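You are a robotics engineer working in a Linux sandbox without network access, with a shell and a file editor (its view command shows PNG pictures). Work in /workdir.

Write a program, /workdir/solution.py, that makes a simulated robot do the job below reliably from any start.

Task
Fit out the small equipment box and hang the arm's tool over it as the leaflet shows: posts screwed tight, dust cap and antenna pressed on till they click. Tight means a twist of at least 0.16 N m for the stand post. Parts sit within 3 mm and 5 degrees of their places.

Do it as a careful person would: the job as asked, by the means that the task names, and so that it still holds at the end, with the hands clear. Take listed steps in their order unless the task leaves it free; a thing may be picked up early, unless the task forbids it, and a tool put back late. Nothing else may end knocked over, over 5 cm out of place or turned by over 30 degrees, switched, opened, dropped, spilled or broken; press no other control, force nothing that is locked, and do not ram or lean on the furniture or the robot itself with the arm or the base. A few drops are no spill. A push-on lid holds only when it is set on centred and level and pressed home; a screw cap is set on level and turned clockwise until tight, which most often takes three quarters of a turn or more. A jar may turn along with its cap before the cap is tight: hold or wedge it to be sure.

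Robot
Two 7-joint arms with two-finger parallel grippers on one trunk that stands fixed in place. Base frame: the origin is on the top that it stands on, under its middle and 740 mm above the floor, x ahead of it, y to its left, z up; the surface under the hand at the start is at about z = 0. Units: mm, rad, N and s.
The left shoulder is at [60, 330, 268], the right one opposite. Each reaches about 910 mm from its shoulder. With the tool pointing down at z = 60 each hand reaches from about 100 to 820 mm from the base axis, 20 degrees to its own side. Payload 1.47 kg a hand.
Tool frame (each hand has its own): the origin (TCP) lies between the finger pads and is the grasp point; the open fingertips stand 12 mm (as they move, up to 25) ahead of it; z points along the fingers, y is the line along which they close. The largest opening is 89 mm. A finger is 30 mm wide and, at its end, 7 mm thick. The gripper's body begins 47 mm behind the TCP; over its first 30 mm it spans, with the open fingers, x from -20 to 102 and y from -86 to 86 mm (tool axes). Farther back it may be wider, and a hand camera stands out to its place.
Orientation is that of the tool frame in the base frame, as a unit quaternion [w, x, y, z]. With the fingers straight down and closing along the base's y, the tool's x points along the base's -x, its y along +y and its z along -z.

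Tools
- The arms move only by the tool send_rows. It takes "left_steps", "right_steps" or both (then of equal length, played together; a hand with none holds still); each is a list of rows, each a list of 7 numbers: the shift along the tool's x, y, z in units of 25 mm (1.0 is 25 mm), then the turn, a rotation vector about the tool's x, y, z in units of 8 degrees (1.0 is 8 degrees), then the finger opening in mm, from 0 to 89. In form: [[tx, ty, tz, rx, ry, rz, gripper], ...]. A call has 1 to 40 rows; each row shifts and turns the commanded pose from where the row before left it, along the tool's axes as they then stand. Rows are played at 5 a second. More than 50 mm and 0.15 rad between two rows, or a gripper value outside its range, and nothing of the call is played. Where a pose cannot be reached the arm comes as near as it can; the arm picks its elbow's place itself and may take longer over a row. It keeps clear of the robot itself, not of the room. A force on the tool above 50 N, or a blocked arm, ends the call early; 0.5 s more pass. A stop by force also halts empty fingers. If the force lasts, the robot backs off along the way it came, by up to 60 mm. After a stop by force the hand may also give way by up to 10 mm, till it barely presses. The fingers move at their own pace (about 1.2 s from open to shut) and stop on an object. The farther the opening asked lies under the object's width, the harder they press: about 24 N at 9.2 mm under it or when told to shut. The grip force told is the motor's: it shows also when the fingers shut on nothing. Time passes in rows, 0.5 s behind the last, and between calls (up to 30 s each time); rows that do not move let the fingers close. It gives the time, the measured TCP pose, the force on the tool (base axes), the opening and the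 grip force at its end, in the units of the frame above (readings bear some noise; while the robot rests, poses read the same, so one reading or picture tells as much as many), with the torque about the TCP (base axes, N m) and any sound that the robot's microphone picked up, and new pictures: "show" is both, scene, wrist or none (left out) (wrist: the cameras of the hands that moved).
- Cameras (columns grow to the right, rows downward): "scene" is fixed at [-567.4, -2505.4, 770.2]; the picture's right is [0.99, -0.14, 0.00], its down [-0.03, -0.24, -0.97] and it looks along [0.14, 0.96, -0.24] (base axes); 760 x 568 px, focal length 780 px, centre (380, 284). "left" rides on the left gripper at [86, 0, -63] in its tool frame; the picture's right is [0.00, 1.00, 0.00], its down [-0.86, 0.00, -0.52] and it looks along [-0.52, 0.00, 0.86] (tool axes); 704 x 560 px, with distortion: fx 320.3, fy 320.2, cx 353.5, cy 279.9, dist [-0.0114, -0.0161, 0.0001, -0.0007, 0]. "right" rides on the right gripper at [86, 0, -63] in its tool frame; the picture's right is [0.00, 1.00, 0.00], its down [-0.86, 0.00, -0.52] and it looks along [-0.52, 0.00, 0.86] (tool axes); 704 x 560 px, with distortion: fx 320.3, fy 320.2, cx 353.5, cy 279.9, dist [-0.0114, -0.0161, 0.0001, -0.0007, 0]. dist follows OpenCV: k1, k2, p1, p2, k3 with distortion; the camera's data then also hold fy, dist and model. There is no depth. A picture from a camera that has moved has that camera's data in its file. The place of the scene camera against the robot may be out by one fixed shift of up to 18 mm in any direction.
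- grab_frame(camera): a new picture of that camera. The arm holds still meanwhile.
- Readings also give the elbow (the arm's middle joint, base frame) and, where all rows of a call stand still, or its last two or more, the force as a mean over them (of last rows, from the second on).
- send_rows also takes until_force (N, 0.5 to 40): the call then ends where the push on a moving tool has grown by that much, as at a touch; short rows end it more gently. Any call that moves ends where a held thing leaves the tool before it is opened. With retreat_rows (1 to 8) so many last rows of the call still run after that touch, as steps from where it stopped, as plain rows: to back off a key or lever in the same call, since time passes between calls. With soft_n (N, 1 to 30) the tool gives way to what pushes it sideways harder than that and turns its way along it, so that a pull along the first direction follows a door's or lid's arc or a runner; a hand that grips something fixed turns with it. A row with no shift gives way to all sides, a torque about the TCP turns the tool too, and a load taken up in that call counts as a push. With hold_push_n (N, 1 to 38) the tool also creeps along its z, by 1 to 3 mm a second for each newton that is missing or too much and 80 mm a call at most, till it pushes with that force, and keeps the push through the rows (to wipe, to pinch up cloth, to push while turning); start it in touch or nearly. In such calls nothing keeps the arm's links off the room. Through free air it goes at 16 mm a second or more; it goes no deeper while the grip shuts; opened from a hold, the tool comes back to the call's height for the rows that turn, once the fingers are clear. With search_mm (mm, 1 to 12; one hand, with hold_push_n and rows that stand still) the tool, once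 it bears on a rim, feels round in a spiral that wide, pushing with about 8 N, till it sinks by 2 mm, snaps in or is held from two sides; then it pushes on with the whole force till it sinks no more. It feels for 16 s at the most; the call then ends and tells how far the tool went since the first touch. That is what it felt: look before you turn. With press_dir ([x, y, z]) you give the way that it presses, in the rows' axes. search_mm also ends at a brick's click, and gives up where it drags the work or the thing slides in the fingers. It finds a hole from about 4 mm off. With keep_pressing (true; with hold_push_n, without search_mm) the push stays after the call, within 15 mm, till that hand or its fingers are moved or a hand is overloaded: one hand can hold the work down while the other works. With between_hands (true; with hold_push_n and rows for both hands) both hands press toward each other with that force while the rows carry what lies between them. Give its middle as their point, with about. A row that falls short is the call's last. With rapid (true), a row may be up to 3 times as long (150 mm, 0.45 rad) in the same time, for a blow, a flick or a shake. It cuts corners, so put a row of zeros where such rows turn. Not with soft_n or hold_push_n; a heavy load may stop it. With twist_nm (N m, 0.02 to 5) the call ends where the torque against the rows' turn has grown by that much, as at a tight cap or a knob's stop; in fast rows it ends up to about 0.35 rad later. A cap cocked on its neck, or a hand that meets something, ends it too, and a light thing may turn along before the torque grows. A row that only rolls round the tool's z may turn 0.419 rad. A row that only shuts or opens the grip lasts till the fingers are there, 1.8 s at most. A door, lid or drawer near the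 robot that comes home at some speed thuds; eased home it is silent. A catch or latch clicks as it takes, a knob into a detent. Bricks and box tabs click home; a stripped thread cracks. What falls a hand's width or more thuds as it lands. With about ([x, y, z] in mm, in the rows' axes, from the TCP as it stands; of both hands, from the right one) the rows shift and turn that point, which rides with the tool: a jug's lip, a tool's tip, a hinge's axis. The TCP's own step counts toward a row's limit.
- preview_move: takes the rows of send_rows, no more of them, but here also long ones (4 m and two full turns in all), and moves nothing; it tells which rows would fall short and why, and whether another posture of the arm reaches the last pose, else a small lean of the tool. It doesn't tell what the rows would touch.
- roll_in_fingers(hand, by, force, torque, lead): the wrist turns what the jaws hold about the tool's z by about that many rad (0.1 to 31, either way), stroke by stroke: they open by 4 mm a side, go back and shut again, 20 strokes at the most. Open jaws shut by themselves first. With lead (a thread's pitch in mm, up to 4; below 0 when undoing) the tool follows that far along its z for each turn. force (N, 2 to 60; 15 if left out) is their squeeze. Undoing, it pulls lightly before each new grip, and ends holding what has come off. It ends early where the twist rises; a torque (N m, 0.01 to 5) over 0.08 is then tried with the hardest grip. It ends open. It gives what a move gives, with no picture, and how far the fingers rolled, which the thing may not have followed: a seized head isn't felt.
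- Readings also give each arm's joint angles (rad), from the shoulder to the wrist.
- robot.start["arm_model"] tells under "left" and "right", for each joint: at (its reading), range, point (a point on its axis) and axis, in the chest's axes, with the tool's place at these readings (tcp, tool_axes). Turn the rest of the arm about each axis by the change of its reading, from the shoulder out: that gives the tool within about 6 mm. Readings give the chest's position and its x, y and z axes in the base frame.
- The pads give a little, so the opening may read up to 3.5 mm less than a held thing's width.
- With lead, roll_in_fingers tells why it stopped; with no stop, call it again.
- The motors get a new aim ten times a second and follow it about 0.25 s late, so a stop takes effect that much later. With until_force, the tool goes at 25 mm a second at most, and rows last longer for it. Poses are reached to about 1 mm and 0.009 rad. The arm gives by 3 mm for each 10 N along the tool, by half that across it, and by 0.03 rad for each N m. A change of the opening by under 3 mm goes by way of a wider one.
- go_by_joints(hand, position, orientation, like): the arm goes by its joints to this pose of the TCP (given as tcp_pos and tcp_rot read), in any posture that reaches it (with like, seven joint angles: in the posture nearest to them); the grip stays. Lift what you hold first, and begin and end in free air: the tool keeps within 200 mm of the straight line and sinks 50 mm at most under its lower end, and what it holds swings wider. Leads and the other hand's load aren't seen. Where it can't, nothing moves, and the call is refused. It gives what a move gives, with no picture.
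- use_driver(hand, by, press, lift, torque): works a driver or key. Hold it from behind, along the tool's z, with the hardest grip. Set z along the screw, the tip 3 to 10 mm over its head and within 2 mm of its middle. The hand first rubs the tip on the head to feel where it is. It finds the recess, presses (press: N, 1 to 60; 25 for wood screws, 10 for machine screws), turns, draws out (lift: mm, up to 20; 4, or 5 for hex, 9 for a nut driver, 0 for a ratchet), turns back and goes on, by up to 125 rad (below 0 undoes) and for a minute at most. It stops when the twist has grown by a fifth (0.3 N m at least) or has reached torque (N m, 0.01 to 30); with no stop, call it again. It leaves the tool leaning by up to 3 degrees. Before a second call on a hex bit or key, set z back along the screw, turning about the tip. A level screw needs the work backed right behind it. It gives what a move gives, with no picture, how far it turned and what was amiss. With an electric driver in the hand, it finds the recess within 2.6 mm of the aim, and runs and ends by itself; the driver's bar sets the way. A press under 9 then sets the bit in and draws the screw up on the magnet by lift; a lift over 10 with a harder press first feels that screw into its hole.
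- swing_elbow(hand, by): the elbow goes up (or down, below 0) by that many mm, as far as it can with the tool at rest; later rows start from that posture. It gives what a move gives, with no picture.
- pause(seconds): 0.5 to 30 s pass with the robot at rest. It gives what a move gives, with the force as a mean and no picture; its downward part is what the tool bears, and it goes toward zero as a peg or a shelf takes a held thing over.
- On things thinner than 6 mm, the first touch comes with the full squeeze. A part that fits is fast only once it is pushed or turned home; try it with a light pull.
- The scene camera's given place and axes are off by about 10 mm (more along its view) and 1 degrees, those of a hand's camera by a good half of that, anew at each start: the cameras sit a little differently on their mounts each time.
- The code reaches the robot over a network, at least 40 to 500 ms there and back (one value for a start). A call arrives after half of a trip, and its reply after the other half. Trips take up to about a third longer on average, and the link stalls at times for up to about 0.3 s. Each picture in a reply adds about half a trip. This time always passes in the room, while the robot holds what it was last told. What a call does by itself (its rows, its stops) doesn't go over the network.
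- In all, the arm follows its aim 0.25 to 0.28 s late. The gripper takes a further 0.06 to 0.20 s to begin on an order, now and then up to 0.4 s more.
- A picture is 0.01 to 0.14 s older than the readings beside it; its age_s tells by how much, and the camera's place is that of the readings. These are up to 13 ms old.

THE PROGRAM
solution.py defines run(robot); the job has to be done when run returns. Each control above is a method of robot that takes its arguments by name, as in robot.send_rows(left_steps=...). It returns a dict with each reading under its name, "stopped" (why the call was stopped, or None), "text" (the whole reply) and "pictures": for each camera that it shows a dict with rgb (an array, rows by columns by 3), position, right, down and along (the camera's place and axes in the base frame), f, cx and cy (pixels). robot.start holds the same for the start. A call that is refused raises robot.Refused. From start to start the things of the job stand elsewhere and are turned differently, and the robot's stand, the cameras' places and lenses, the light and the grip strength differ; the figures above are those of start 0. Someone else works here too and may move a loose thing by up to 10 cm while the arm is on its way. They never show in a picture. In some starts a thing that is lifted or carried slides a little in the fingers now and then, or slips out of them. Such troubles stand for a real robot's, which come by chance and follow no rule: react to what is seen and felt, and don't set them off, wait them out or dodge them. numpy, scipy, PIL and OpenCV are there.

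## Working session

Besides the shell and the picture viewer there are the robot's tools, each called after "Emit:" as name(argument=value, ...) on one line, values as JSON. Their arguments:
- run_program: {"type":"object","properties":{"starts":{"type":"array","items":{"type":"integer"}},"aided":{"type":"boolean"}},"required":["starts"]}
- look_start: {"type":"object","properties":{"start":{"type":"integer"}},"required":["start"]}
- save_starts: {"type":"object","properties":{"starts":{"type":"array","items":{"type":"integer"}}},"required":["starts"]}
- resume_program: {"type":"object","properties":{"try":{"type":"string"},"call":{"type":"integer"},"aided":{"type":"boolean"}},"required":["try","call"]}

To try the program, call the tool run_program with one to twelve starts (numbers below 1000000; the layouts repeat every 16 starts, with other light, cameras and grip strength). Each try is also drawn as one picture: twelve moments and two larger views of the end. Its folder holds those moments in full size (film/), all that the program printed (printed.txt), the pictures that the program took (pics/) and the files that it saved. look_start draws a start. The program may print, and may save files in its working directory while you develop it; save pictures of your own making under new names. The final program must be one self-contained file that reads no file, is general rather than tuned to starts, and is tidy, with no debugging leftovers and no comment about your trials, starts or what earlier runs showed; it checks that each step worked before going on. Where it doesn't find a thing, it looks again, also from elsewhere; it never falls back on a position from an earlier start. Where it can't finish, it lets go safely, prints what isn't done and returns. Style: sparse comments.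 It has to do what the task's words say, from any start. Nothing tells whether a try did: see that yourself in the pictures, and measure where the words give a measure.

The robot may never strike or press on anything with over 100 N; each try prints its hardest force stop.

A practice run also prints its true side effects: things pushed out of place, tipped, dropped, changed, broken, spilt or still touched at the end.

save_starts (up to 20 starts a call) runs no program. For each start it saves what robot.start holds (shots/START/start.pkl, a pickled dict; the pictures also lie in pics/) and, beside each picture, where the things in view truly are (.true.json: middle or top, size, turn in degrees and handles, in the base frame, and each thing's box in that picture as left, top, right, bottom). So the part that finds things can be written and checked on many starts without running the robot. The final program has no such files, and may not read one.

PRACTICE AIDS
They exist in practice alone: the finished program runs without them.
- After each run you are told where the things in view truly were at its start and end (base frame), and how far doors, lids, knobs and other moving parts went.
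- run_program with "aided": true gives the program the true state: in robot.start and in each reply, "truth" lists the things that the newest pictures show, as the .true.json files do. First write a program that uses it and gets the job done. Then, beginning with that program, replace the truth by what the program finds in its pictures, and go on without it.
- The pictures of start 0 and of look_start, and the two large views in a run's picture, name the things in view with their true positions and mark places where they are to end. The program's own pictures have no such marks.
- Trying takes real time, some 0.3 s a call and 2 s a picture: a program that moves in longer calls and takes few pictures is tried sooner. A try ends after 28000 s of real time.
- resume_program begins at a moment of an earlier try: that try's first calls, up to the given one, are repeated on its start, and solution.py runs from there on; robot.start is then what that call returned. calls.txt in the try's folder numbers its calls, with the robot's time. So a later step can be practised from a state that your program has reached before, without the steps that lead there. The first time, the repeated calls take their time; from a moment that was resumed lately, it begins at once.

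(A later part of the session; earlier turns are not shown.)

```bash
cd /workdir && cat src/50_plan.py
```

```text
# ---------------------------------------------------------------- ways to hold things

class Grasp:
    """The TCP's pose in a thing's frame, the thing's width there, and how much the grasp is to be avoided.

    A grasp that is not exact will do to set a thing down elsewhere, but not to fit it.
    """

    def __init__(self, pose, width, cost, exact=True):
        self.pose, self.width, self.cost, self.exact = pose, round(width), cost, exact
        self.opening = self.width + 10


# where a thing is gripped: the spot, the line between the pads, the width, how far up the pads it lies, a cost
HOLDS = {"post": [((0, 0, 88), Y, 26.4, 14, 0)],
         "antenna": [((0, 0, 70), Y, 10.3, 16, 0), ((0, 0, 30), Y, 15.4, 6, 4)],
         "cap": [((0, 0, 11), Y, 25, 8, 0), ((0, 0, 15), Y, 25, 4, 4)],
         "round nest": [((0, 0, 20), Y, 50, 13, 0)],
         "oblong nest": [((0, 0, 20), Y, 44.6, 13, 0), ((0, 0, 20), X, 76.6, 13, 2)],
         "bridge": [((0, 0, 7), Y, 55.7, 4.5, 0), ((40, 0, 7), Y, 55.7, 4.5, 3), ((-40, 0, 7), Y, 55.7, 4.5, 3),
                    ((66, 0, 7), X, 74, 4.5, 4), ((-66, 0, 7), X, 74, 4.5, 4)],
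         "tool": [((0, 0, 116), apply(turn(Z, yaw), Y), 43.2, 12, 0) for yaw in range(0, 180, 30)],
         "pin": [((0, 0, 11), Y, 16, 6, 0)]}
# more such places, which serve only to move a fallen thing or turn it over
SPARE_HOLDS = {"post": [((0, 0, 58), Y, 26, 10, 1), ((0, 0, 15), Y, 26, 10, 8)],
               "antenna": [((0, 0, 10), Y, 15.4, 4, 8), ((0, 0, 88), Y, 9.5, 3, 10)],
               "cap": [((0, 0, 4), Y, 25, 4, 4), ((0, 0, 10), Z, 20, 6, 4)],
               "round nest": [((0, 0, 27), Z, 54, 10, 6)],
               "oblong nest": [((22, 0, 27), Z, 54, 10, 8)],
               "tool": [((0, 0, 74), Y, 33.6, 12, 3), ((0, 0, 74), X, 55.4, 12, 3)],
               "pin": [((0, 0, -10), Y, 5.6, 4, 8), ((0, 0, 4), Y, 16, 4, 8)]}


def skewed_pin_grasps():
    skin = PIN.skin(1.5)
    for tilt, skew, side in itertools.product((-105, -90, -75, 75, 90, 105),
                                              (-80, -70, -40, -20, 20, 40, 70, 80, 90), (0, -5, 5)):
        pose = shift(z=11 * (abs(skew) < 45)) @ turn(Y, tilt) @ DOWN @ turn(Z, skew) @ shift(side)
        x, y, _ = apply(inverse(pose), skin).T
        low, high = y[np.abs(x) < 15].min(), y[np.abs(x) < 15].max()
        for depth in (6, 4):
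            cost = 8 + abs(abs(tilt) - 90) / 10 + abs(side) / 3 + 12 / depth + (45 - abs(abs(skew) - 45)) / 8
            yield Grasp(pose @ shift(0, (low + high) / 2, depth - fingertip(high - low)), high - low, cost, False)


@lru_cache(None)
def grasps(name):
    """All grasps of a kind of thing, the best first."""
    shape, found = KINDS[name].shape, list(skewed_pin_grasps()) if name == "pin" else []
    for k, (spot, across, width, best, cost) in enumerate(HOLDS[name] + SPARE_HOLDS.get(name, [])):
        axes = turn(X, 90) if across[2] else turn(Z, heading(across) - 90)
        tips = np.array([(x, 0, fingertip(width)) for x in (-15, 15)])
        depths = {best} | {depth for depth in (10, 6, 4) if depth < best - 1}
        tilts = (0,) if across[2] and not KINDS[name].symmetry else range(-165, 181, 15)
        for tilt, depth, side in itertools.product(tilts, depths, (0, -8, 8, -11, 11)):
            pose = frame(spot) @ axes @ turn(Y, tilt) @ DOWN @ shift(side, 0, depth - fingertip(width))
            slant = min(abs(tilt), abs(abs(tilt) - 90) + 30) / 10
            blind = 4 * (apply(pose, MOUNT[:3, 3])[2] < spot[2] - 1)
            exact = k < len(HOLDS[name]) and (tilt == side == 0 if name == "post" else abs(tilt) <= 120)
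            grasp = Grasp(pose, width, cost + slant + blind + (side / 8) ** 4 + 12 / depth - 12 / best, exact)
            on_flange = name == "tool" and spot[2] > 103.5 > apply(pose, tips)[:, 2].min()
            if not on_flange and shape.distance(apply(pose, hand_skin(grasp.opening, 8))).min() > 3:
                found.append(grasp)
    return sorted(found, key=lambda grasp: grasp.cost)


class Thing:
    """A thing and its pose, which follows the thing that it stands on."""

    def __init__(self, kind):
        self.kind, self.name, self.lost = kind, kind.name, True
        self.base = self.local = self.seat = None

    def put(self, pose, base=None):
        self.base, self.local, self.lost = base, inverse(base.pose) @ pose if base else pose, False

    def rides(self, other):
        return self is other or bool(self.base and self.base.rides(other))

    @property
    def pose(self):
        return self.base.pose @ self.local if self.base else self.local

    @property
    def middle(self):
        return apply(self.pose, self.kind.shape.middle)


class Stance:
    """How a hand stands to take a thing up or set it down, with the postures behind and above it."""

    BACK = 80

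    def __init__(self, hand, grasp, spin, pose, postures, cost):
        self.hand, self.grasp, self.spin, self.pose, self.cost = hand, grasp, spin, pose, cost
        self.at, self.behind, self.above = postures


Plan = namedtuple("Plan", "take leave goal cost")


# ---------------------------------------------------------------- keeping clear

class Bench:
    """What stands where, and how the arms get about between it."""

    MARGIN = 30
    WALLS = [(Shape(block(300, 400, -100, 1500)), shift(x, side * y))
             for x, y in ((-430, 800), (-150, 1170)) for side in (1, -1)]

    def __init__(self, hands):
        self.hands, self.things, self.table = hands, [], None
        self.random = np.random.default_rng(0)
        self.fixed = POLE + [hand.foot for hand in hands]

    def solids(self, *but):
        return [(thing.kind.shape, thing.pose) for thing in self.things if not thing.lost and thing not in but]

    def other(self, hand):
        return self.hands[1 - self.hands.index(hand)]

    def the(self, name):
        return next(thing for thing in self.things if thing.name == name)

    def goal(self, seat):
        return self.the(seat.base).pose @ seat.pose

    def open_seats(self):
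        return [seat for seat in SEATS if not any(thing.seat is seat for thing in self.things)]

    def loose(self, name):
        return [thing for thing in self.things if thing.name == name and not thing.seat]

    def riders(self, base):
        return [thing for thing in self.things if thing.rides(base)]

    def robot_room(self, hand, q, points, parked):
        """How far an arm keeps from the things, and it and the hand's points from where the robot won't go."""
        other, balls, n = self.other(hand), hand.balls(q), hand.UPPER
        upper, lower = balls[:, :n], balls[:, n:]
        arm = np.minimum(clearance(lower, self.solids(hand.load), 90), lower[..., 2]) - hand.GIRTHS[n:]
        points = np.concatenate([points, lower], 1)
        girths = np.r_[np.zeros(points.shape[1] - len(arm[0])), hand.GIRTHS[n:]]
        own = (np.linalg.norm(points[:, :, None] - upper[:, None], axis=3) - hand.GIRTHS[:n]).min(2)
        own = np.minimum(own, clearance(points, [hand.foot], 110)) - 12
        own[:, -len(arm[0]):-4] = np.inf
        apart = clearance(points, other.body(tuple(other.parked if parked else other.joints)), 140) - 48
        robot = np.minimum(np.minimum(own, apart), clearance(points, POLE + self.WALLS, 90)) - girths
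        return np.minimum(arm.min(1), robot.min(1))

    def spins(self, thing, grasp, pose):
        """The turns of a thing about its axis, at this pose, that leave room for a hand that holds it so."""
        spins = spins_by(thing.kind.symmetry or (15 if lean(pose) < 45 else 7.5))
        targets, skin = pose @ spins @ grasp.pose, hand_skin(grasp.width, 8)
        use = (np.abs(targets[:, 2, 1]) < (0.2 if thing.name == "pin" else 0.45)) & (targets[:, 2, 2] < 0.1)
        use[use] = (apply(targets[use], skin)[..., 2] > np.where(skin[:, 2] < -35, 20, 1.2)).all(1)
        if use.any():
            use[use] = clearance(apply(targets[use], skin), self.solids(thing) + self.fixed, 3).min(1) > 1.5
        return spins[use]

    def stance(self, hand, thing, grasp, pose, rise, limit):
        """The best stance cheaper than the limit for holding a thing that stands at this pose."""
        solids, spins = self.solids(thing) + self.fixed, self.spins(thing, grasp, pose)
        if not len(spins):
            return None
        targets = pose @ spins @ grasp.pose
        shut, wide = hand_skin(grasp.width, 8), hand_skin(grasp.opening, 6)
        postures, strains = hand.postures(targets)
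        strains += np.array([[15 * abs(target[2, 1]) + hand.doubt(target)] for target in targets])
        which, coarse = np.nonzero(strains < limit)[0], hand_skin(grasp.opening, 20)
        if not len(which):
            return None
        postures, strains = postures[strains < limit], strains[strains < limit]
        floors = strains + crowded(self.robot_room(hand, postures, apply(targets[which], coarse), True), 6, 30)
        best, crowding = None, {}
        for k in np.argsort(floors):
            i = which[k]
            if floors[k] >= limit:
                break
            backs = targets[i] @ [shift(z=-d) for d in (0, 12, 25, 50, Stance.BACK)]
            rises = [shift(z=d) for d in np.linspace(0, rise, 4)] @ targets[i]
            if i not in crowding:
                points = np.vstack([*apply(backs, wide), *apply(rises, shut)])
                touches = clearance(points, solids, 2).min() < 1.5
                crowding[i] = np.inf if touches else crowded(clearance(points + 10 * Z, solids, 12).min(), 1, 12)
            if floors[k] + crowding[i] >= limit:
                continue
            ends = np.array([targets[i], backs[-1], rises[-1]])
            q, strain = hand.solve(ends, postures[k])
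            if np.abs(q - q[0]).max() < 1 and strain.max() < np.inf:
                room = self.robot_room(hand, q, apply(ends, coarse), True).min()
                cost = strains[k] + strain.max() - strain[0] + crowding[i] + crowded(room, 6, 30)
                if cost < limit:
                    best, limit = Stance(hand, grasp, spins[i], targets[i], q, cost), cost
        return best

    def plan(self, thing, source, goals, rise, limit, exact=True):
        """The cheapest way to take a thing up at the source and set it down at one of the goals (pose, cost)."""
        best = None
        for grasp in grasps(thing.name) if goals else ():
            if limit - grasp.cost - min(cost for _, cost in goals) < 1 + limit / 5:
                break
            if exact and not grasp.exact or not len(self.spins(thing, grasp, source)):
                continue
            roomy = [goal for goal in goals if len(self.spins(thing, grasp, goal[0]))]
            for hand in self.hands if roomy else ():
                take = self.stance(hand, thing, grasp, source, LIFT, limit - grasp.cost)
                for goal, cost in roomy if take else ():
                    cost += grasp.cost + take.cost
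                    leave = cost < limit and self.stance(hand, thing, grasp, goal, rise, limit - cost)
                    if leave:
                        limit = cost + leave.cost
                        best = Plan(take, leave, goal, limit)
        return best

    def direct(self, thing, source, seat, limit):
        return self.plan(thing, source, [(self.goal(seat), 0)], seat.rise, limit)

    def free_places(self, thing, rest):
        """Roomy spots on the table, near the thing and within easy reach; for each, its poses there, resting so."""
        kind = thing.kind
        spots = np.mgrid[200:601:20, -560:561:20, 0:1].reshape(3, -1).T.astype(float)
        spots = spots[clearance(spots, [self.table], 1) < -80 - kind.shape.radius]
        room = clearance(spots + 20 * Z, self.solids(thing) + self.fixed, 85 + kind.shape.radius)
        reach = np.min([np.linalg.norm(spots - hand.foot[1][:3, 3], axis=1) for hand in self.hands], 0)
        merit = room - 0.1 * np.linalg.norm(spots - thing.middle, axis=1) - 0.3 * np.abs(reach - 350)
        merit[room < min(45 + kind.shape.radius, 20 + room.max() / 1.5)] = -np.inf
        yaws = range(0, 360 if lean(rest) > 1 else kind.symmetry or 1, 90)
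        rest = frame(-apply(rest, kind.shape.middle) * (1, 1, 0)) @ rest
        for _ in range(4):
            if merit.max() > -np.inf:
                spot = spots[merit.argmax()]
                merit[np.linalg.norm(spots - spot, axis=1) < 200] = -np.inf
                yield [frame(spot) @ turn(Z, yaw) @ rest for yaw in yaws]

    def relay(self, thing, seat, limit, later):
        """A way to set the thing down elsewhere, from where it goes to its seat on the bench as it is later."""
        for poses in self.free_places(thing, thing.kind.rest):
            onward = [(pose, later.direct(thing, pose, seat, min(limit - 1, 14))) for pose in poses]
            plan = self.plan(thing, thing.pose, [(pose, way.cost) for pose, way in onward if way], LIFT, limit, False)
            if plan:
                return plan
        return None

    def landings(self, thing):
        """Free places for a thing, spot by spot and the most upright first, and how far it may drop into them."""
        rests = sorted((rest for rest in (thing.kind.rest, *thing.kind.falls) if lean(rest) < 100), key=lean)
        for drop, rest in itertools.product((0, 6), rests):
            if lean(rest) > 45 or not drop:
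                yield from ((poses, drop) for poses in self.free_places(thing, rest))

    def righting(self, thing, seat):
        """A way to set a fallen thing down in the open, on its side if need be, from where it can be taken further."""
        def onward(pose):
            stands = [(frame(pose[:3, 3] * (1, 1, 0)) @ turn(Z, yaw), 4) for yaw in range(0, 180, 45)]
            stands = stands if lean(pose) > 45 > lean(thing.kind.rest) else []
            return self.direct(thing, pose, seat, 20) or self.plan(thing, pose, stands, LIFT, 24, False)

        for poses, drop in self.landings(thing):
            if self.plan(thing, thing.pose, [(up(pose, drop), 0) for pose in poses], LIFT, 60, False):
                ways = [(up(pose, drop), onward(pose)) for pose in poses]
                plan = self.plan(thing, thing.pose, [(pose, way.cost) for pose, way in ways if way], LIFT, 80, False)
                if plan:
                    return plan._replace(goal=up(plan.goal, -drop))
        return None

    def pushes(self, thing):
        """Level strokes of shut fingertips that would give a thing more room: merit, first pose and last pose."""
        others, own, tips = self.solids(thing) + self.fixed, [(thing.kind.shape, thing.pose)], hand_skin(0, 8)
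        skin, lengths = apply(thing.pose, thing.kind.shape.skin(6)), np.arange(0, 151, 15)
        level, axis = max(skin[:, 2].min() + 3, thing.middle[2] - 12), heading(thing.pose[:3, 2])
        slants = [np.eye(4)] + [turn(apply(spin, X), tilt) for spin in spins_by(45) for tilt in (20, 40)]
        for course in turn(Z, axis) @ spins_by(22.5):
            steps = np.outer(lengths, course[:3, 0])[:, None]
            room = clearance(skin + steps, others, 45).min(1)
            free = (room > min(room[0], 0) - 1 - lengths / 10) & (np.r_[0, room[:-1]] < 45)
            free &= clearance(thing.middle + steps[:, 0], [self.table], 1) < -70
            for slant, spin, side in itertools.product(slants, spins_by(90), range(-14, 15, 7)) if free[1] else ():
                pose = course @ shift(0, side) @ slant @ spin @ DOWN @ shift(z=-fingertip(0))
                pose = shift(*thing.middle[:2], level - apply(pose, tips)[:, 2].min()) @ pose
                behind = clearance(apply(pose, tips) - 0.6 * steps, own, 6).min(1)
                pose = frame(-0.6 * steps[(behind > 5).argmax(), 0]) @ pose
                if behind[0] < 0 and behind[-1] > 5 and clearance(apply(pose, tips), others, 3).min() > 2:
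                    clear = clearance(apply(pose, tips) + steps[1:], others, 3).min(1) > 2
                    n = np.cumprod(clear & free[:-1]).sum() - 1
                    if n > 0:
                        merit = room[n] + lengths[n] / 20 - lean(slant) / 8 - abs(side) / 2
                        yield merit, pose, frame(steps[n + 1, 0]) @ pose

    def shove(self, thing):
        """The best push that a hand can reach: the hand, its posture behind the stroke, and the stroke's ends."""
        options = [(merit - 3 * hand.doubt(start), hand, start, end)
                   for merit, start, end in self.pushes(thing) for hand in self.hands]
        for _, hand, start, end in sorted(options, key=first, reverse=True):
            way = np.array([*(start @ shift(z=-d) for d in (Stance.BACK, 50, 25, 12, 0)), end])
            points, posture = apply(way, hand_skin(0, 8)), hand.posture(start)
            if posture is not None and clearance(points[:-1], self.solids() + self.fixed, 3).min() > 2:
                q, strain = hand.solve(way, posture)
                if strain.max() < 8 and np.abs(q - posture).max() < 1 and self.robot_room(hand, q, points, True).min() > 6:
                    return hand, q[0], start, end
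        return None

    def room(self, hand, way, parked=False):
        """The least room along straight moves of the joints through these postures."""
        q = np.vstack([np.linspace(a, b, 2 + int(np.abs(b - a).max() / 0.07)) for a, b in zip(way, way[1:])])
        points = apply(hand.forward(q)[0], hand.skin)
        things = clearance(points, self.solids(hand.load), self.MARGIN).min()
        spare = self.robot_room(hand, q, points, parked).min()
        return min(things, points[..., 2].min(), self.MARGIN * (spare - 2) / 6)

    def shaft(self, hand, q):
        """Postures one above the other from this one up, as far as the way is clear."""
        way, need = [q], min(self.room(hand, [q, q]) - 3, 5)
        pose = hand.forward(q[None])[0]
        while pose[0, 2, 3] < 460:
            pose = shift(z=40) @ pose
            (above,), (strain,) = hand.solve(pose, way[-1])
            if strain == np.inf or np.abs(above - way[-1]).max() > 0.6 or self.room(hand, [way[-1], above]) < need:
                break
            way.append(above)
        return way

    def route(self, hand, goal, detour=False):
        """Postures that lead the arm to the goal: up, across with room to spare, and down."""
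        start = hand.joints
        if not detour and self.room(hand, [start, goal]) >= self.MARGIN:
            return [start, goal]
        shafts = self.shaft(hand, start), self.shaft(hand, goal)
        heights = [hand.forward(np.array(shaft))[0][:, 2, 3] for shaft in shafts]
        levels = [*np.arange(min(h[0] for h in heights) + 20, 480, 40), np.inf]
        for level in [self.random.choice(levels)] if detour else levels:
            ends = [s[:1 + min((h < level).sum(), len(s) - 1)] for s, h in zip(shafts, heights)]
            up, down = ([*end[:-1:3], end[-1]] for end in ends)
            if not detour and self.room(hand, [up[-1], down[-1]]) >= self.MARGIN:
                return up + down[::-1]
        across = self.detour(hand, up[-1], down[-1])
        return across and up[:-1] + across + down[-2::-1]

    def detour(self, hand, start, goal):
        """A way between two postures, found by branching out from both of them at random."""
        need = min(self.MARGIN, *(self.room(hand, [q, q]) - 3 for q in (start, goal)))
        random, trees = self.random, ([[start]], [[goal]])

        def closest(tree, q):
            return min(tree, key=lambda way: np.linalg.norm(way[-1] - q) + 0.5 * len(way))

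        for k in range(600):
            spread = min(0.2 + k / 100, 1.2) * np.array([1, 1, 0.3, 1, 1, 1, 1])
            via = start + random.uniform(0.1, 0.9) * (goal - start) + random.uniform(-spread, spread)
            via = np.clip(via, hand.low + 0.4, hand.high - 0.4)
            if abs(via[5]) < 0.5 or via[3] < 0.7 or self.room(hand, [via, via]) < need:
                continue
            ways = [closest(tree, via) for tree in trees]
            clear = [self.room(hand, [way[-1], via]) >= need for way in ways]
            if all(clear):
                return ways[0] + [via] + ways[1][::-1]
            for tree, way in itertools.compress(zip(trees, ways), clear):
                tree.append(way + [via])
        return None

    def follow(self, hand, q):
        for attempt in range(8):
            way = self.route(hand, q, attempt > 0)
            if way and all(hand.swing(a, b) for a, b in zip(way, way[1:])):
                return
            if not way and attempt > 1:
                break
        raise Blocked(f"the {hand.name} arm found no way")

    def park(self, hand):
        if np.abs(hand.joints - hand.parked).max() > 0.3:
            self.follow(hand, hand.parked)

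    def travel(self, hand, q):
        """Takes a hand to a posture, with the other one out of the way."""
        self.park(self.other(hand))
        self.follow(hand, q)


LIFT, EASY = 60, 12


@lru_cache(None)
def spins_by(step):
    return np.array([turn(Z, angle) for angle in np.arange(0, 360, step)])


def crowded(room, least, ample):
    """The cost of having so little room."""
    return np.where(room < least, np.inf, 8 * (np.maximum(ample - room, 0) / (ample - least)) ** 2)
```

```bash
cd /workdir && cat src/80_job.py
```

```text
# ---------------------------------------------------------------- the job

class Job:

    def __init__(self, robot):
        self.link = Link(robot)
        self.hands = [Hand(self.link, name) for name in HANDS]
        self.bench = Bench(self.hands)
        self.scout, self.checked = Scout(self.bench), set()

    # ------------------------------------------------------------ taking up and setting down

    def doubt(self, thing):
        """Looks for a thing that seems to have been moved; the plan at hand ends there."""
        if thing not in self.checked:
            self.checked.add(thing)
            self.look_for(thing)
            raise Changed(f"the {thing.name} may have been moved")

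    def check_round(self, view, spot):
        """Makes sure that the things about a spot are still where they were."""
        for thing in self.bench.things:
            near = not thing.lost and np.linalg.norm(thing.middle - spot) < 200 + thing.kind.shape.radius
            if near and self.scout.belied(thing, [view]):
                self.doubt(thing)

    def look_for(self, thing):
        for hand in self.hands:
            if hand.pose[2, 3] < 250:
                hand.line(up(hand.aim, 60), until_force=6)
        for _ in range(2):
            before = thing.middle
            self.scout.search_round(thing)
            if not thing.lost and np.hypot(*(thing.middle - before)[:2]) < 140:
                break
        self.scout.comb()

    def approach(self, thing, stance):
        """Brings the open fingers round a thing, looking on the way; gives the pose aimed at."""
        hand, grasp = stance.hand, stance.grasp
        hand.grip(grasp.opening)
        self.bench.travel(hand, stance.behind)
        try:
            for backs in ((32,), (14, 0)):
                view = self.scout.look_at(hand, thing)
                known = thing.base and self.scout.confirm(thing.base, view)
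                if self.scout.refit(thing, view) < (BELIED + 0.05 if known else LIKELY):
                    raise Trouble(f"the {thing.name} is not where it was")
                if backs[-1]:
                    self.check_round(view, thing.middle)
                target = thing.pose @ stance.spin @ grasp.pose
                if max(gap(target, stance.pose)) > 4:
                    raise Changed(f"the {thing.name} lies differently")
                if not hand.feel(*(target @ shift(z=-d) for d in backs), step=15, force=6):
                    hand.failed.append(stance.pose)
                    raise Trouble(f"the fingers did not get to the {thing.name}")
        except Trouble:
            if gap(hand.pose, stance.pose)[0] < Stance.BACK - 10:
                hand.line(stance.pose @ shift(z=-Stance.BACK), step=15)
            raise
        return target

    def take(self, thing, stance):
        hand, grasp = stance.hand, stance.grasp
        target = self.approach(thing, stance)
        hand.grip(0)
        if abs(hand.width - grasp.width) > (3 if grasp.exact else 0.7 * grasp.width):
            hand.failed.append(stance.pose)
            hand.grip(grasp.opening)
            self.back_off(hand)
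            raise Trouble(f"the fingers did not close well on the {thing.name}")
        offset = (inverse(target) @ hand.pose)[:3, 3] * (1, 0, 1)
        if thing.name == "post" and thing.base is self.bench.the("box") and grasp.exact:
            self.unscrew(hand)
        hand.load, source = thing, (thing.pose, thing.base)
        hand.grasp = Grasp(grasp.pose @ shift(*offset), hand.width, grasp.cost, grasp.exact)
        if not hand.line(up(hand.aim, LIFT), step=15, until_force=15):
            hand.feel(target, step=5, force=3)
            self.release(hand, *source)
            raise Trouble(f"the {thing.name} did not come up")
        if lean(source[0]) > 20 and thing.name != "pin":
            self.scout.refit_load(hand, self.scout.look_at(hand, thing))

    @staticmethod
    def unscrew(hand):
        for _ in range(2):
            if "come off" in hand.roll(-14):
                break
        hand.grip(0)

    def back_off(self, hand):
        hand.line(hand.aim @ shift(z=-15), hand.aim @ shift(z=-Stance.BACK), step=15)

    def release(self, hand, pose, base):
        thing, hand.load = hand.load, None
        hand.grip(max(hand.grasp.width + 9, hand.width))
        thing.put(pose, base)
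        self.back_off(hand)

    def lay(self, hand, pose, stance):
        """Sets the held thing down on the table."""
        thing = hand.load
        self.bench.travel(hand, stance.above)
        view = self.scout.look_at(hand, thing)
        self.check_round(view, pose[:3, 3])
        if thing.name != "pin":
            self.scout.refit_load(hand, view)
        target = pose @ stance.spin @ hand.grasp.pose
        hand.feel(up(target, 20), up(target, -3), step=6, force=3)
        self.release(hand, pose, None)
        if self.scout.refit(thing, self.scout.look_at(hand, thing), 10) < SURE:
            self.look_for(thing)

    def put_down(self, hand):
        """Sets the held thing down wherever that can be done."""
        for poses, drop in self.bench.landings(hand.load):
            for pose in poses:
                stance = self.bench.stance(hand, hand.load, hand.grasp, up(pose, drop), LIFT, 25)
                try:
                    if stance:
                        return self.lay(hand, pose, stance)
                except (Blocked, Changed):
                    if not hand.load:
                        return None
        raise Hopeless(f"there is no place to set the {hand.load.name} down")

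    # ------------------------------------------------------------ fitting

    def aim_at(self, hand, seat, stance):
        """Looks at the seat and at the held thing; gives the pose in which the hand would seat it."""
        view = self.scout.look_at(hand, hand.load)
        self.scout.refit_load(hand, view)
        for name in dict.fromkeys(("box", seat.base)):
            if not self.scout.confirm(self.bench.the(name), view):
                self.doubt(self.bench.the(name))
        target = self.bench.goal(seat) @ stance.spin @ hand.grasp.pose
        if max(gap(target, stance.pose)) > 8:
            raise Changed(f"the {seat.name} or its seat has shifted")
        return target

    def insert(self, hand, seat, stance):
        """Lowers the held thing onto its seat, feeling for the way in where it has to."""
        self.bench.travel(hand, stance.above)
        target = self.aim_at(hand, seat, stance)
        hand.feel(up(target, seat.entry + 14))
        target = self.aim_at(hand, seat, stance)
        self.link.snapped = False
        heights = [seat.entry + 8, seat.entry + 3, *range(seat.entry - 15, 20, -20), -3]
        hand.feel(*(up(target, height) for height in heights), step=4)

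        def short(by):
            return not self.link.snapped and hand.pose[2, 3] - target[2, 3] > by + THREAD * (seat.name == "post")

        if short(1.5):
            hand.press(9)
        if short(3):
            hand.press(10, search_mm=4)
        if short(3):
            hand.line(up(hand.aim, target[2, 3] + seat.rise - hand.aim[2, 3]), step=10, until_force=15)
            raise Changed(f"the {seat.name} did not go in")

    def fasten(self, hand, seat):
        """Screws or presses the held thing home, where it needs that; tells whether it is fast."""
        for by in (18, 6, 8) if seat.name == "post" else ():
            hand.roll(by, torque=TIGHT)
            if hand.twist(TIGHT):
                return True
        for force in (10, 16, 22) if seat.name in ("antenna", "cap") else ():
            if not self.link.snapped:
                hand.press(force)
        return seat.name != "post"

    def deliver(self, hand, seat, stance):
        thing = hand.load
        for _ in range(3):
            try:
                self.insert(hand, seat, stance)
                break
            except (Blocked, Changed) as trouble:
                hand.failed += [stance.pose] * isinstance(trouble, Blocked)
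                stance = self.bench.stance(hand, thing, hand.grasp, self.bench.goal(seat), seat.rise, 25)
                if not stance:
                    raise Trouble(f"the {thing.name} cannot be brought to its seat") from trouble
        else:
            raise Trouble(f"the {thing.name} does not go in")
        fast = self.fasten(hand, seat)
        pose = self.bench.goal(seat) @ stance.spin
        self.release(hand, pose, self.bench.the(seat.base))
        if not fast or seat.name in ("antenna", "cap") and not self.link.snapped:
            raise Trouble(f"the {thing.name} is not fast")
        if not self.scout.seated(thing, pose, [self.scout.look_at(hand, thing)]):
            views = self.scout.look_from(self.scout.viewpoints(thing.middle, 3, self.scout.others(thing), 200))
            self.scout.confirm(self.bench.the("box"), views[0])
            if not self.scout.seated(thing, self.bench.goal(seat) @ stance.spin, views):
                raise Trouble(f"the {thing.name} is not in its place")
        thing.seat = seat

    def next_move(self, seat):
        """The thing to fetch for a seat, its next carry, and the seat if that goes straight there."""
        things = self.bench.loose(seat.name)
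        things = [thing for thing in things if thing.rides(self.bench.the("box"))] or things
        best, limit = None, 30
        for thing in things:
            plan = self.bench.direct(thing, thing.pose, seat, limit)
            if plan:
                best, limit = (thing, plan, seat), plan.cost
        for thing in things if limit > EASY else ():
            plan = self.bench.relay(thing, seat, limit if best else 50, self.bench)
            if plan:
                return thing, plan, None
        return best or (things[0], self.bench.righting(things[0], seat), None)

    def carry(self, thing, plan, seat=None):
        """Carries a thing to its seat or to another place; after trouble the hands are empty and all is found."""
        hand = plan.take.hand
        try:
            self.take(thing, plan.take)
            if seat:
                self.deliver(hand, seat, plan.leave)
            else:
                self.lay(hand, plan.goal, plan.leave)
        except Trouble as trouble:
            if isinstance(trouble, Blocked) and not hand.load:
                hand.failed.append(plan.take.pose)
            elif hand.load or not isinstance(trouble, Changed):
                self.recover(hand, thing)

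    def recover(self, hand, thing):
        try:
            if hand.load:
                return self.put_down(hand)
        except Trouble:
            pass
        return self.look_for(thing)

    def shove(self, thing):
        """Pushes a thing that the fingers cannot get round towards the open; tells whether there was a way to."""
        push = self.bench.shove(thing)
        if push:
            hand, posture, start, end = push
            hand.failed.append(start)
            hand.grip(0)
            with contextlib.suppress(Blocked):
                self.bench.travel(hand, posture)
                hand.feel(start @ shift(z=-25), start, end, force=5)
                hand.line(frame(-4 * unit((end - start)[:3, 3])) @ hand.aim)
                hand.feel(hand.aim @ shift(z=-Stance.BACK), force=10)
                self.look_for(thing)
        return bool(push)

    def fit(self, seat):
        self.checked.clear()
        for _ in range(12):
            thing, plan, to_seat = self.next_move(seat)
            if plan:
                self.carry(thing, plan, to_seat)
            elif not self.shove(thing):
                break
            if thing.seat:
                return
        raise Hopeless(f"the {seat.name} could not be fitted")

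    def free_pins(self):
        """Moves aside those pins that the finished stand would leave hard to get at."""
        later, seat = copy.copy(self.bench), SEATS[-1]
        later.things = [thing for thing in self.bench.things if thing.name == "pin" or thing.name not in HOLDS]
        for other in SEATS[:-2]:
            later.things.append(Thing(KINDS[other.name]))
            later.things[-1].put(later.goal(other))
        for pin in self.bench.loose("pin"):
            for _ in range(4):
                direct = later.direct(pin, pin.pose, seat, 30)
                if direct and direct.cost < EASY:
                    break
                late = later.relay(pin, seat, direct.cost if direct else 50, later) or direct
                early = self.bench.relay(pin, seat, late.cost if late else 50, later)
                if not early:
                    break
                self.carry(pin, early)

    def inspect(self):
        """Looks the whole stand over; what is not in its place counts as not fitted."""
        box = self.bench.the("box")
        views = self.scout.look_from(self.scout.viewpoints(apply(box.pose, (0, 0, 130)), 4, []))
        for view in views:
            self.scout.confirm(box, view)
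        for thing in self.bench.riders(box):
            score, shown = match(thing.kind.shape, thing.pose, views, self.bench.solids(thing))
            if thing.seat and score < BELIED and shown > 0.35:
                seat, pose, base = thing.seat, thing.pose, thing.base
                thing.seat = None
                self.scout.search_round(thing)
                if thing.lost or np.linalg.norm(thing.middle - apply(pose, thing.kind.shape.middle)) < 4:
                    thing.put(pose, base)
                    thing.seat = seat

    def work(self):
        self.scout.take_stock()
        self.free_pins()
        for _ in range(2):
            for seat in self.bench.open_seats():
                self.fit(seat)
            self.inspect()
            if not self.bench.open_seats():
                break

    def finish(self):
        """Lets go of anything still held, low over the table if it has no better place, and clears the hands away."""
        for hand in self.hands:
            try:
                if hand.load:
                    hand.feel(up(hand.aim, -hand.aim[2, 3]), force=4)
                    self.release(hand, hand.load_pose, None)
            except Trouble:
                hand.grip(89)
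        for hand in self.hands:
            try:
                self.bench.park(hand)
            except Trouble:
                hand.line(up(hand.aim, 100), until_force=6)


def run(robot):
    job = Job(robot)
    try:
        job.work()
    except (Trouble, Hopeless, robot.Refused) as reason:
        print(f"Stopped: {reason}.")
    job.finish()
    undone = [seat.name for seat in job.bench.open_seats()]
    print(f"Not fitted: {', '.join(undone)}." if undone else "The box is fitted out and the tool hangs over it.")
```

```bash
cd /workdir && ls runs/032_start45 runs/032_start45/film | head -50; ls runs | tail -30
```

```text
runs/032_start45:
calls.txt
film
film.png
log.txt
pics
printed.txt
solution.py
start.pk
state0.pk
state1.pk
state2.pk
state3.pk
state4.pk
state5.pk
state6.pk
state7.pk
stateE.pk
stateS.pk
v001l.pk
v001l.png
v002r.pk
v002r.png
v003l.pk
v003l.png
v004l.pk
v004l.png
v005l.pk
v005l.png
v006l.pk
v006l.png
v007l.pk
v007l.png
v008l.pk
v008l.png
v009l.pk
v009l.png
v010r.pk
v010r.png
v011r.pk
v011r.png
v012r.pk
v012r.png
v013r.pk
v013r.png
v014r.pk
v014r.png
v015r.pk
v015r.png
v016r.pk
028_start43
028_start45
028_start46
028_start47
028_start48
028_start54
030_start64
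030_start65
030_start66
030_start67
030_start68
030_start69
030_start71
030_start72
030_start74
030_start75
030_start77
030_start79
032_start37
032_start42
032_start45
032_start65
032_start66
032_start68
032_start71
032_start72
032_start74
032_start75
032_start77
032_start79
```

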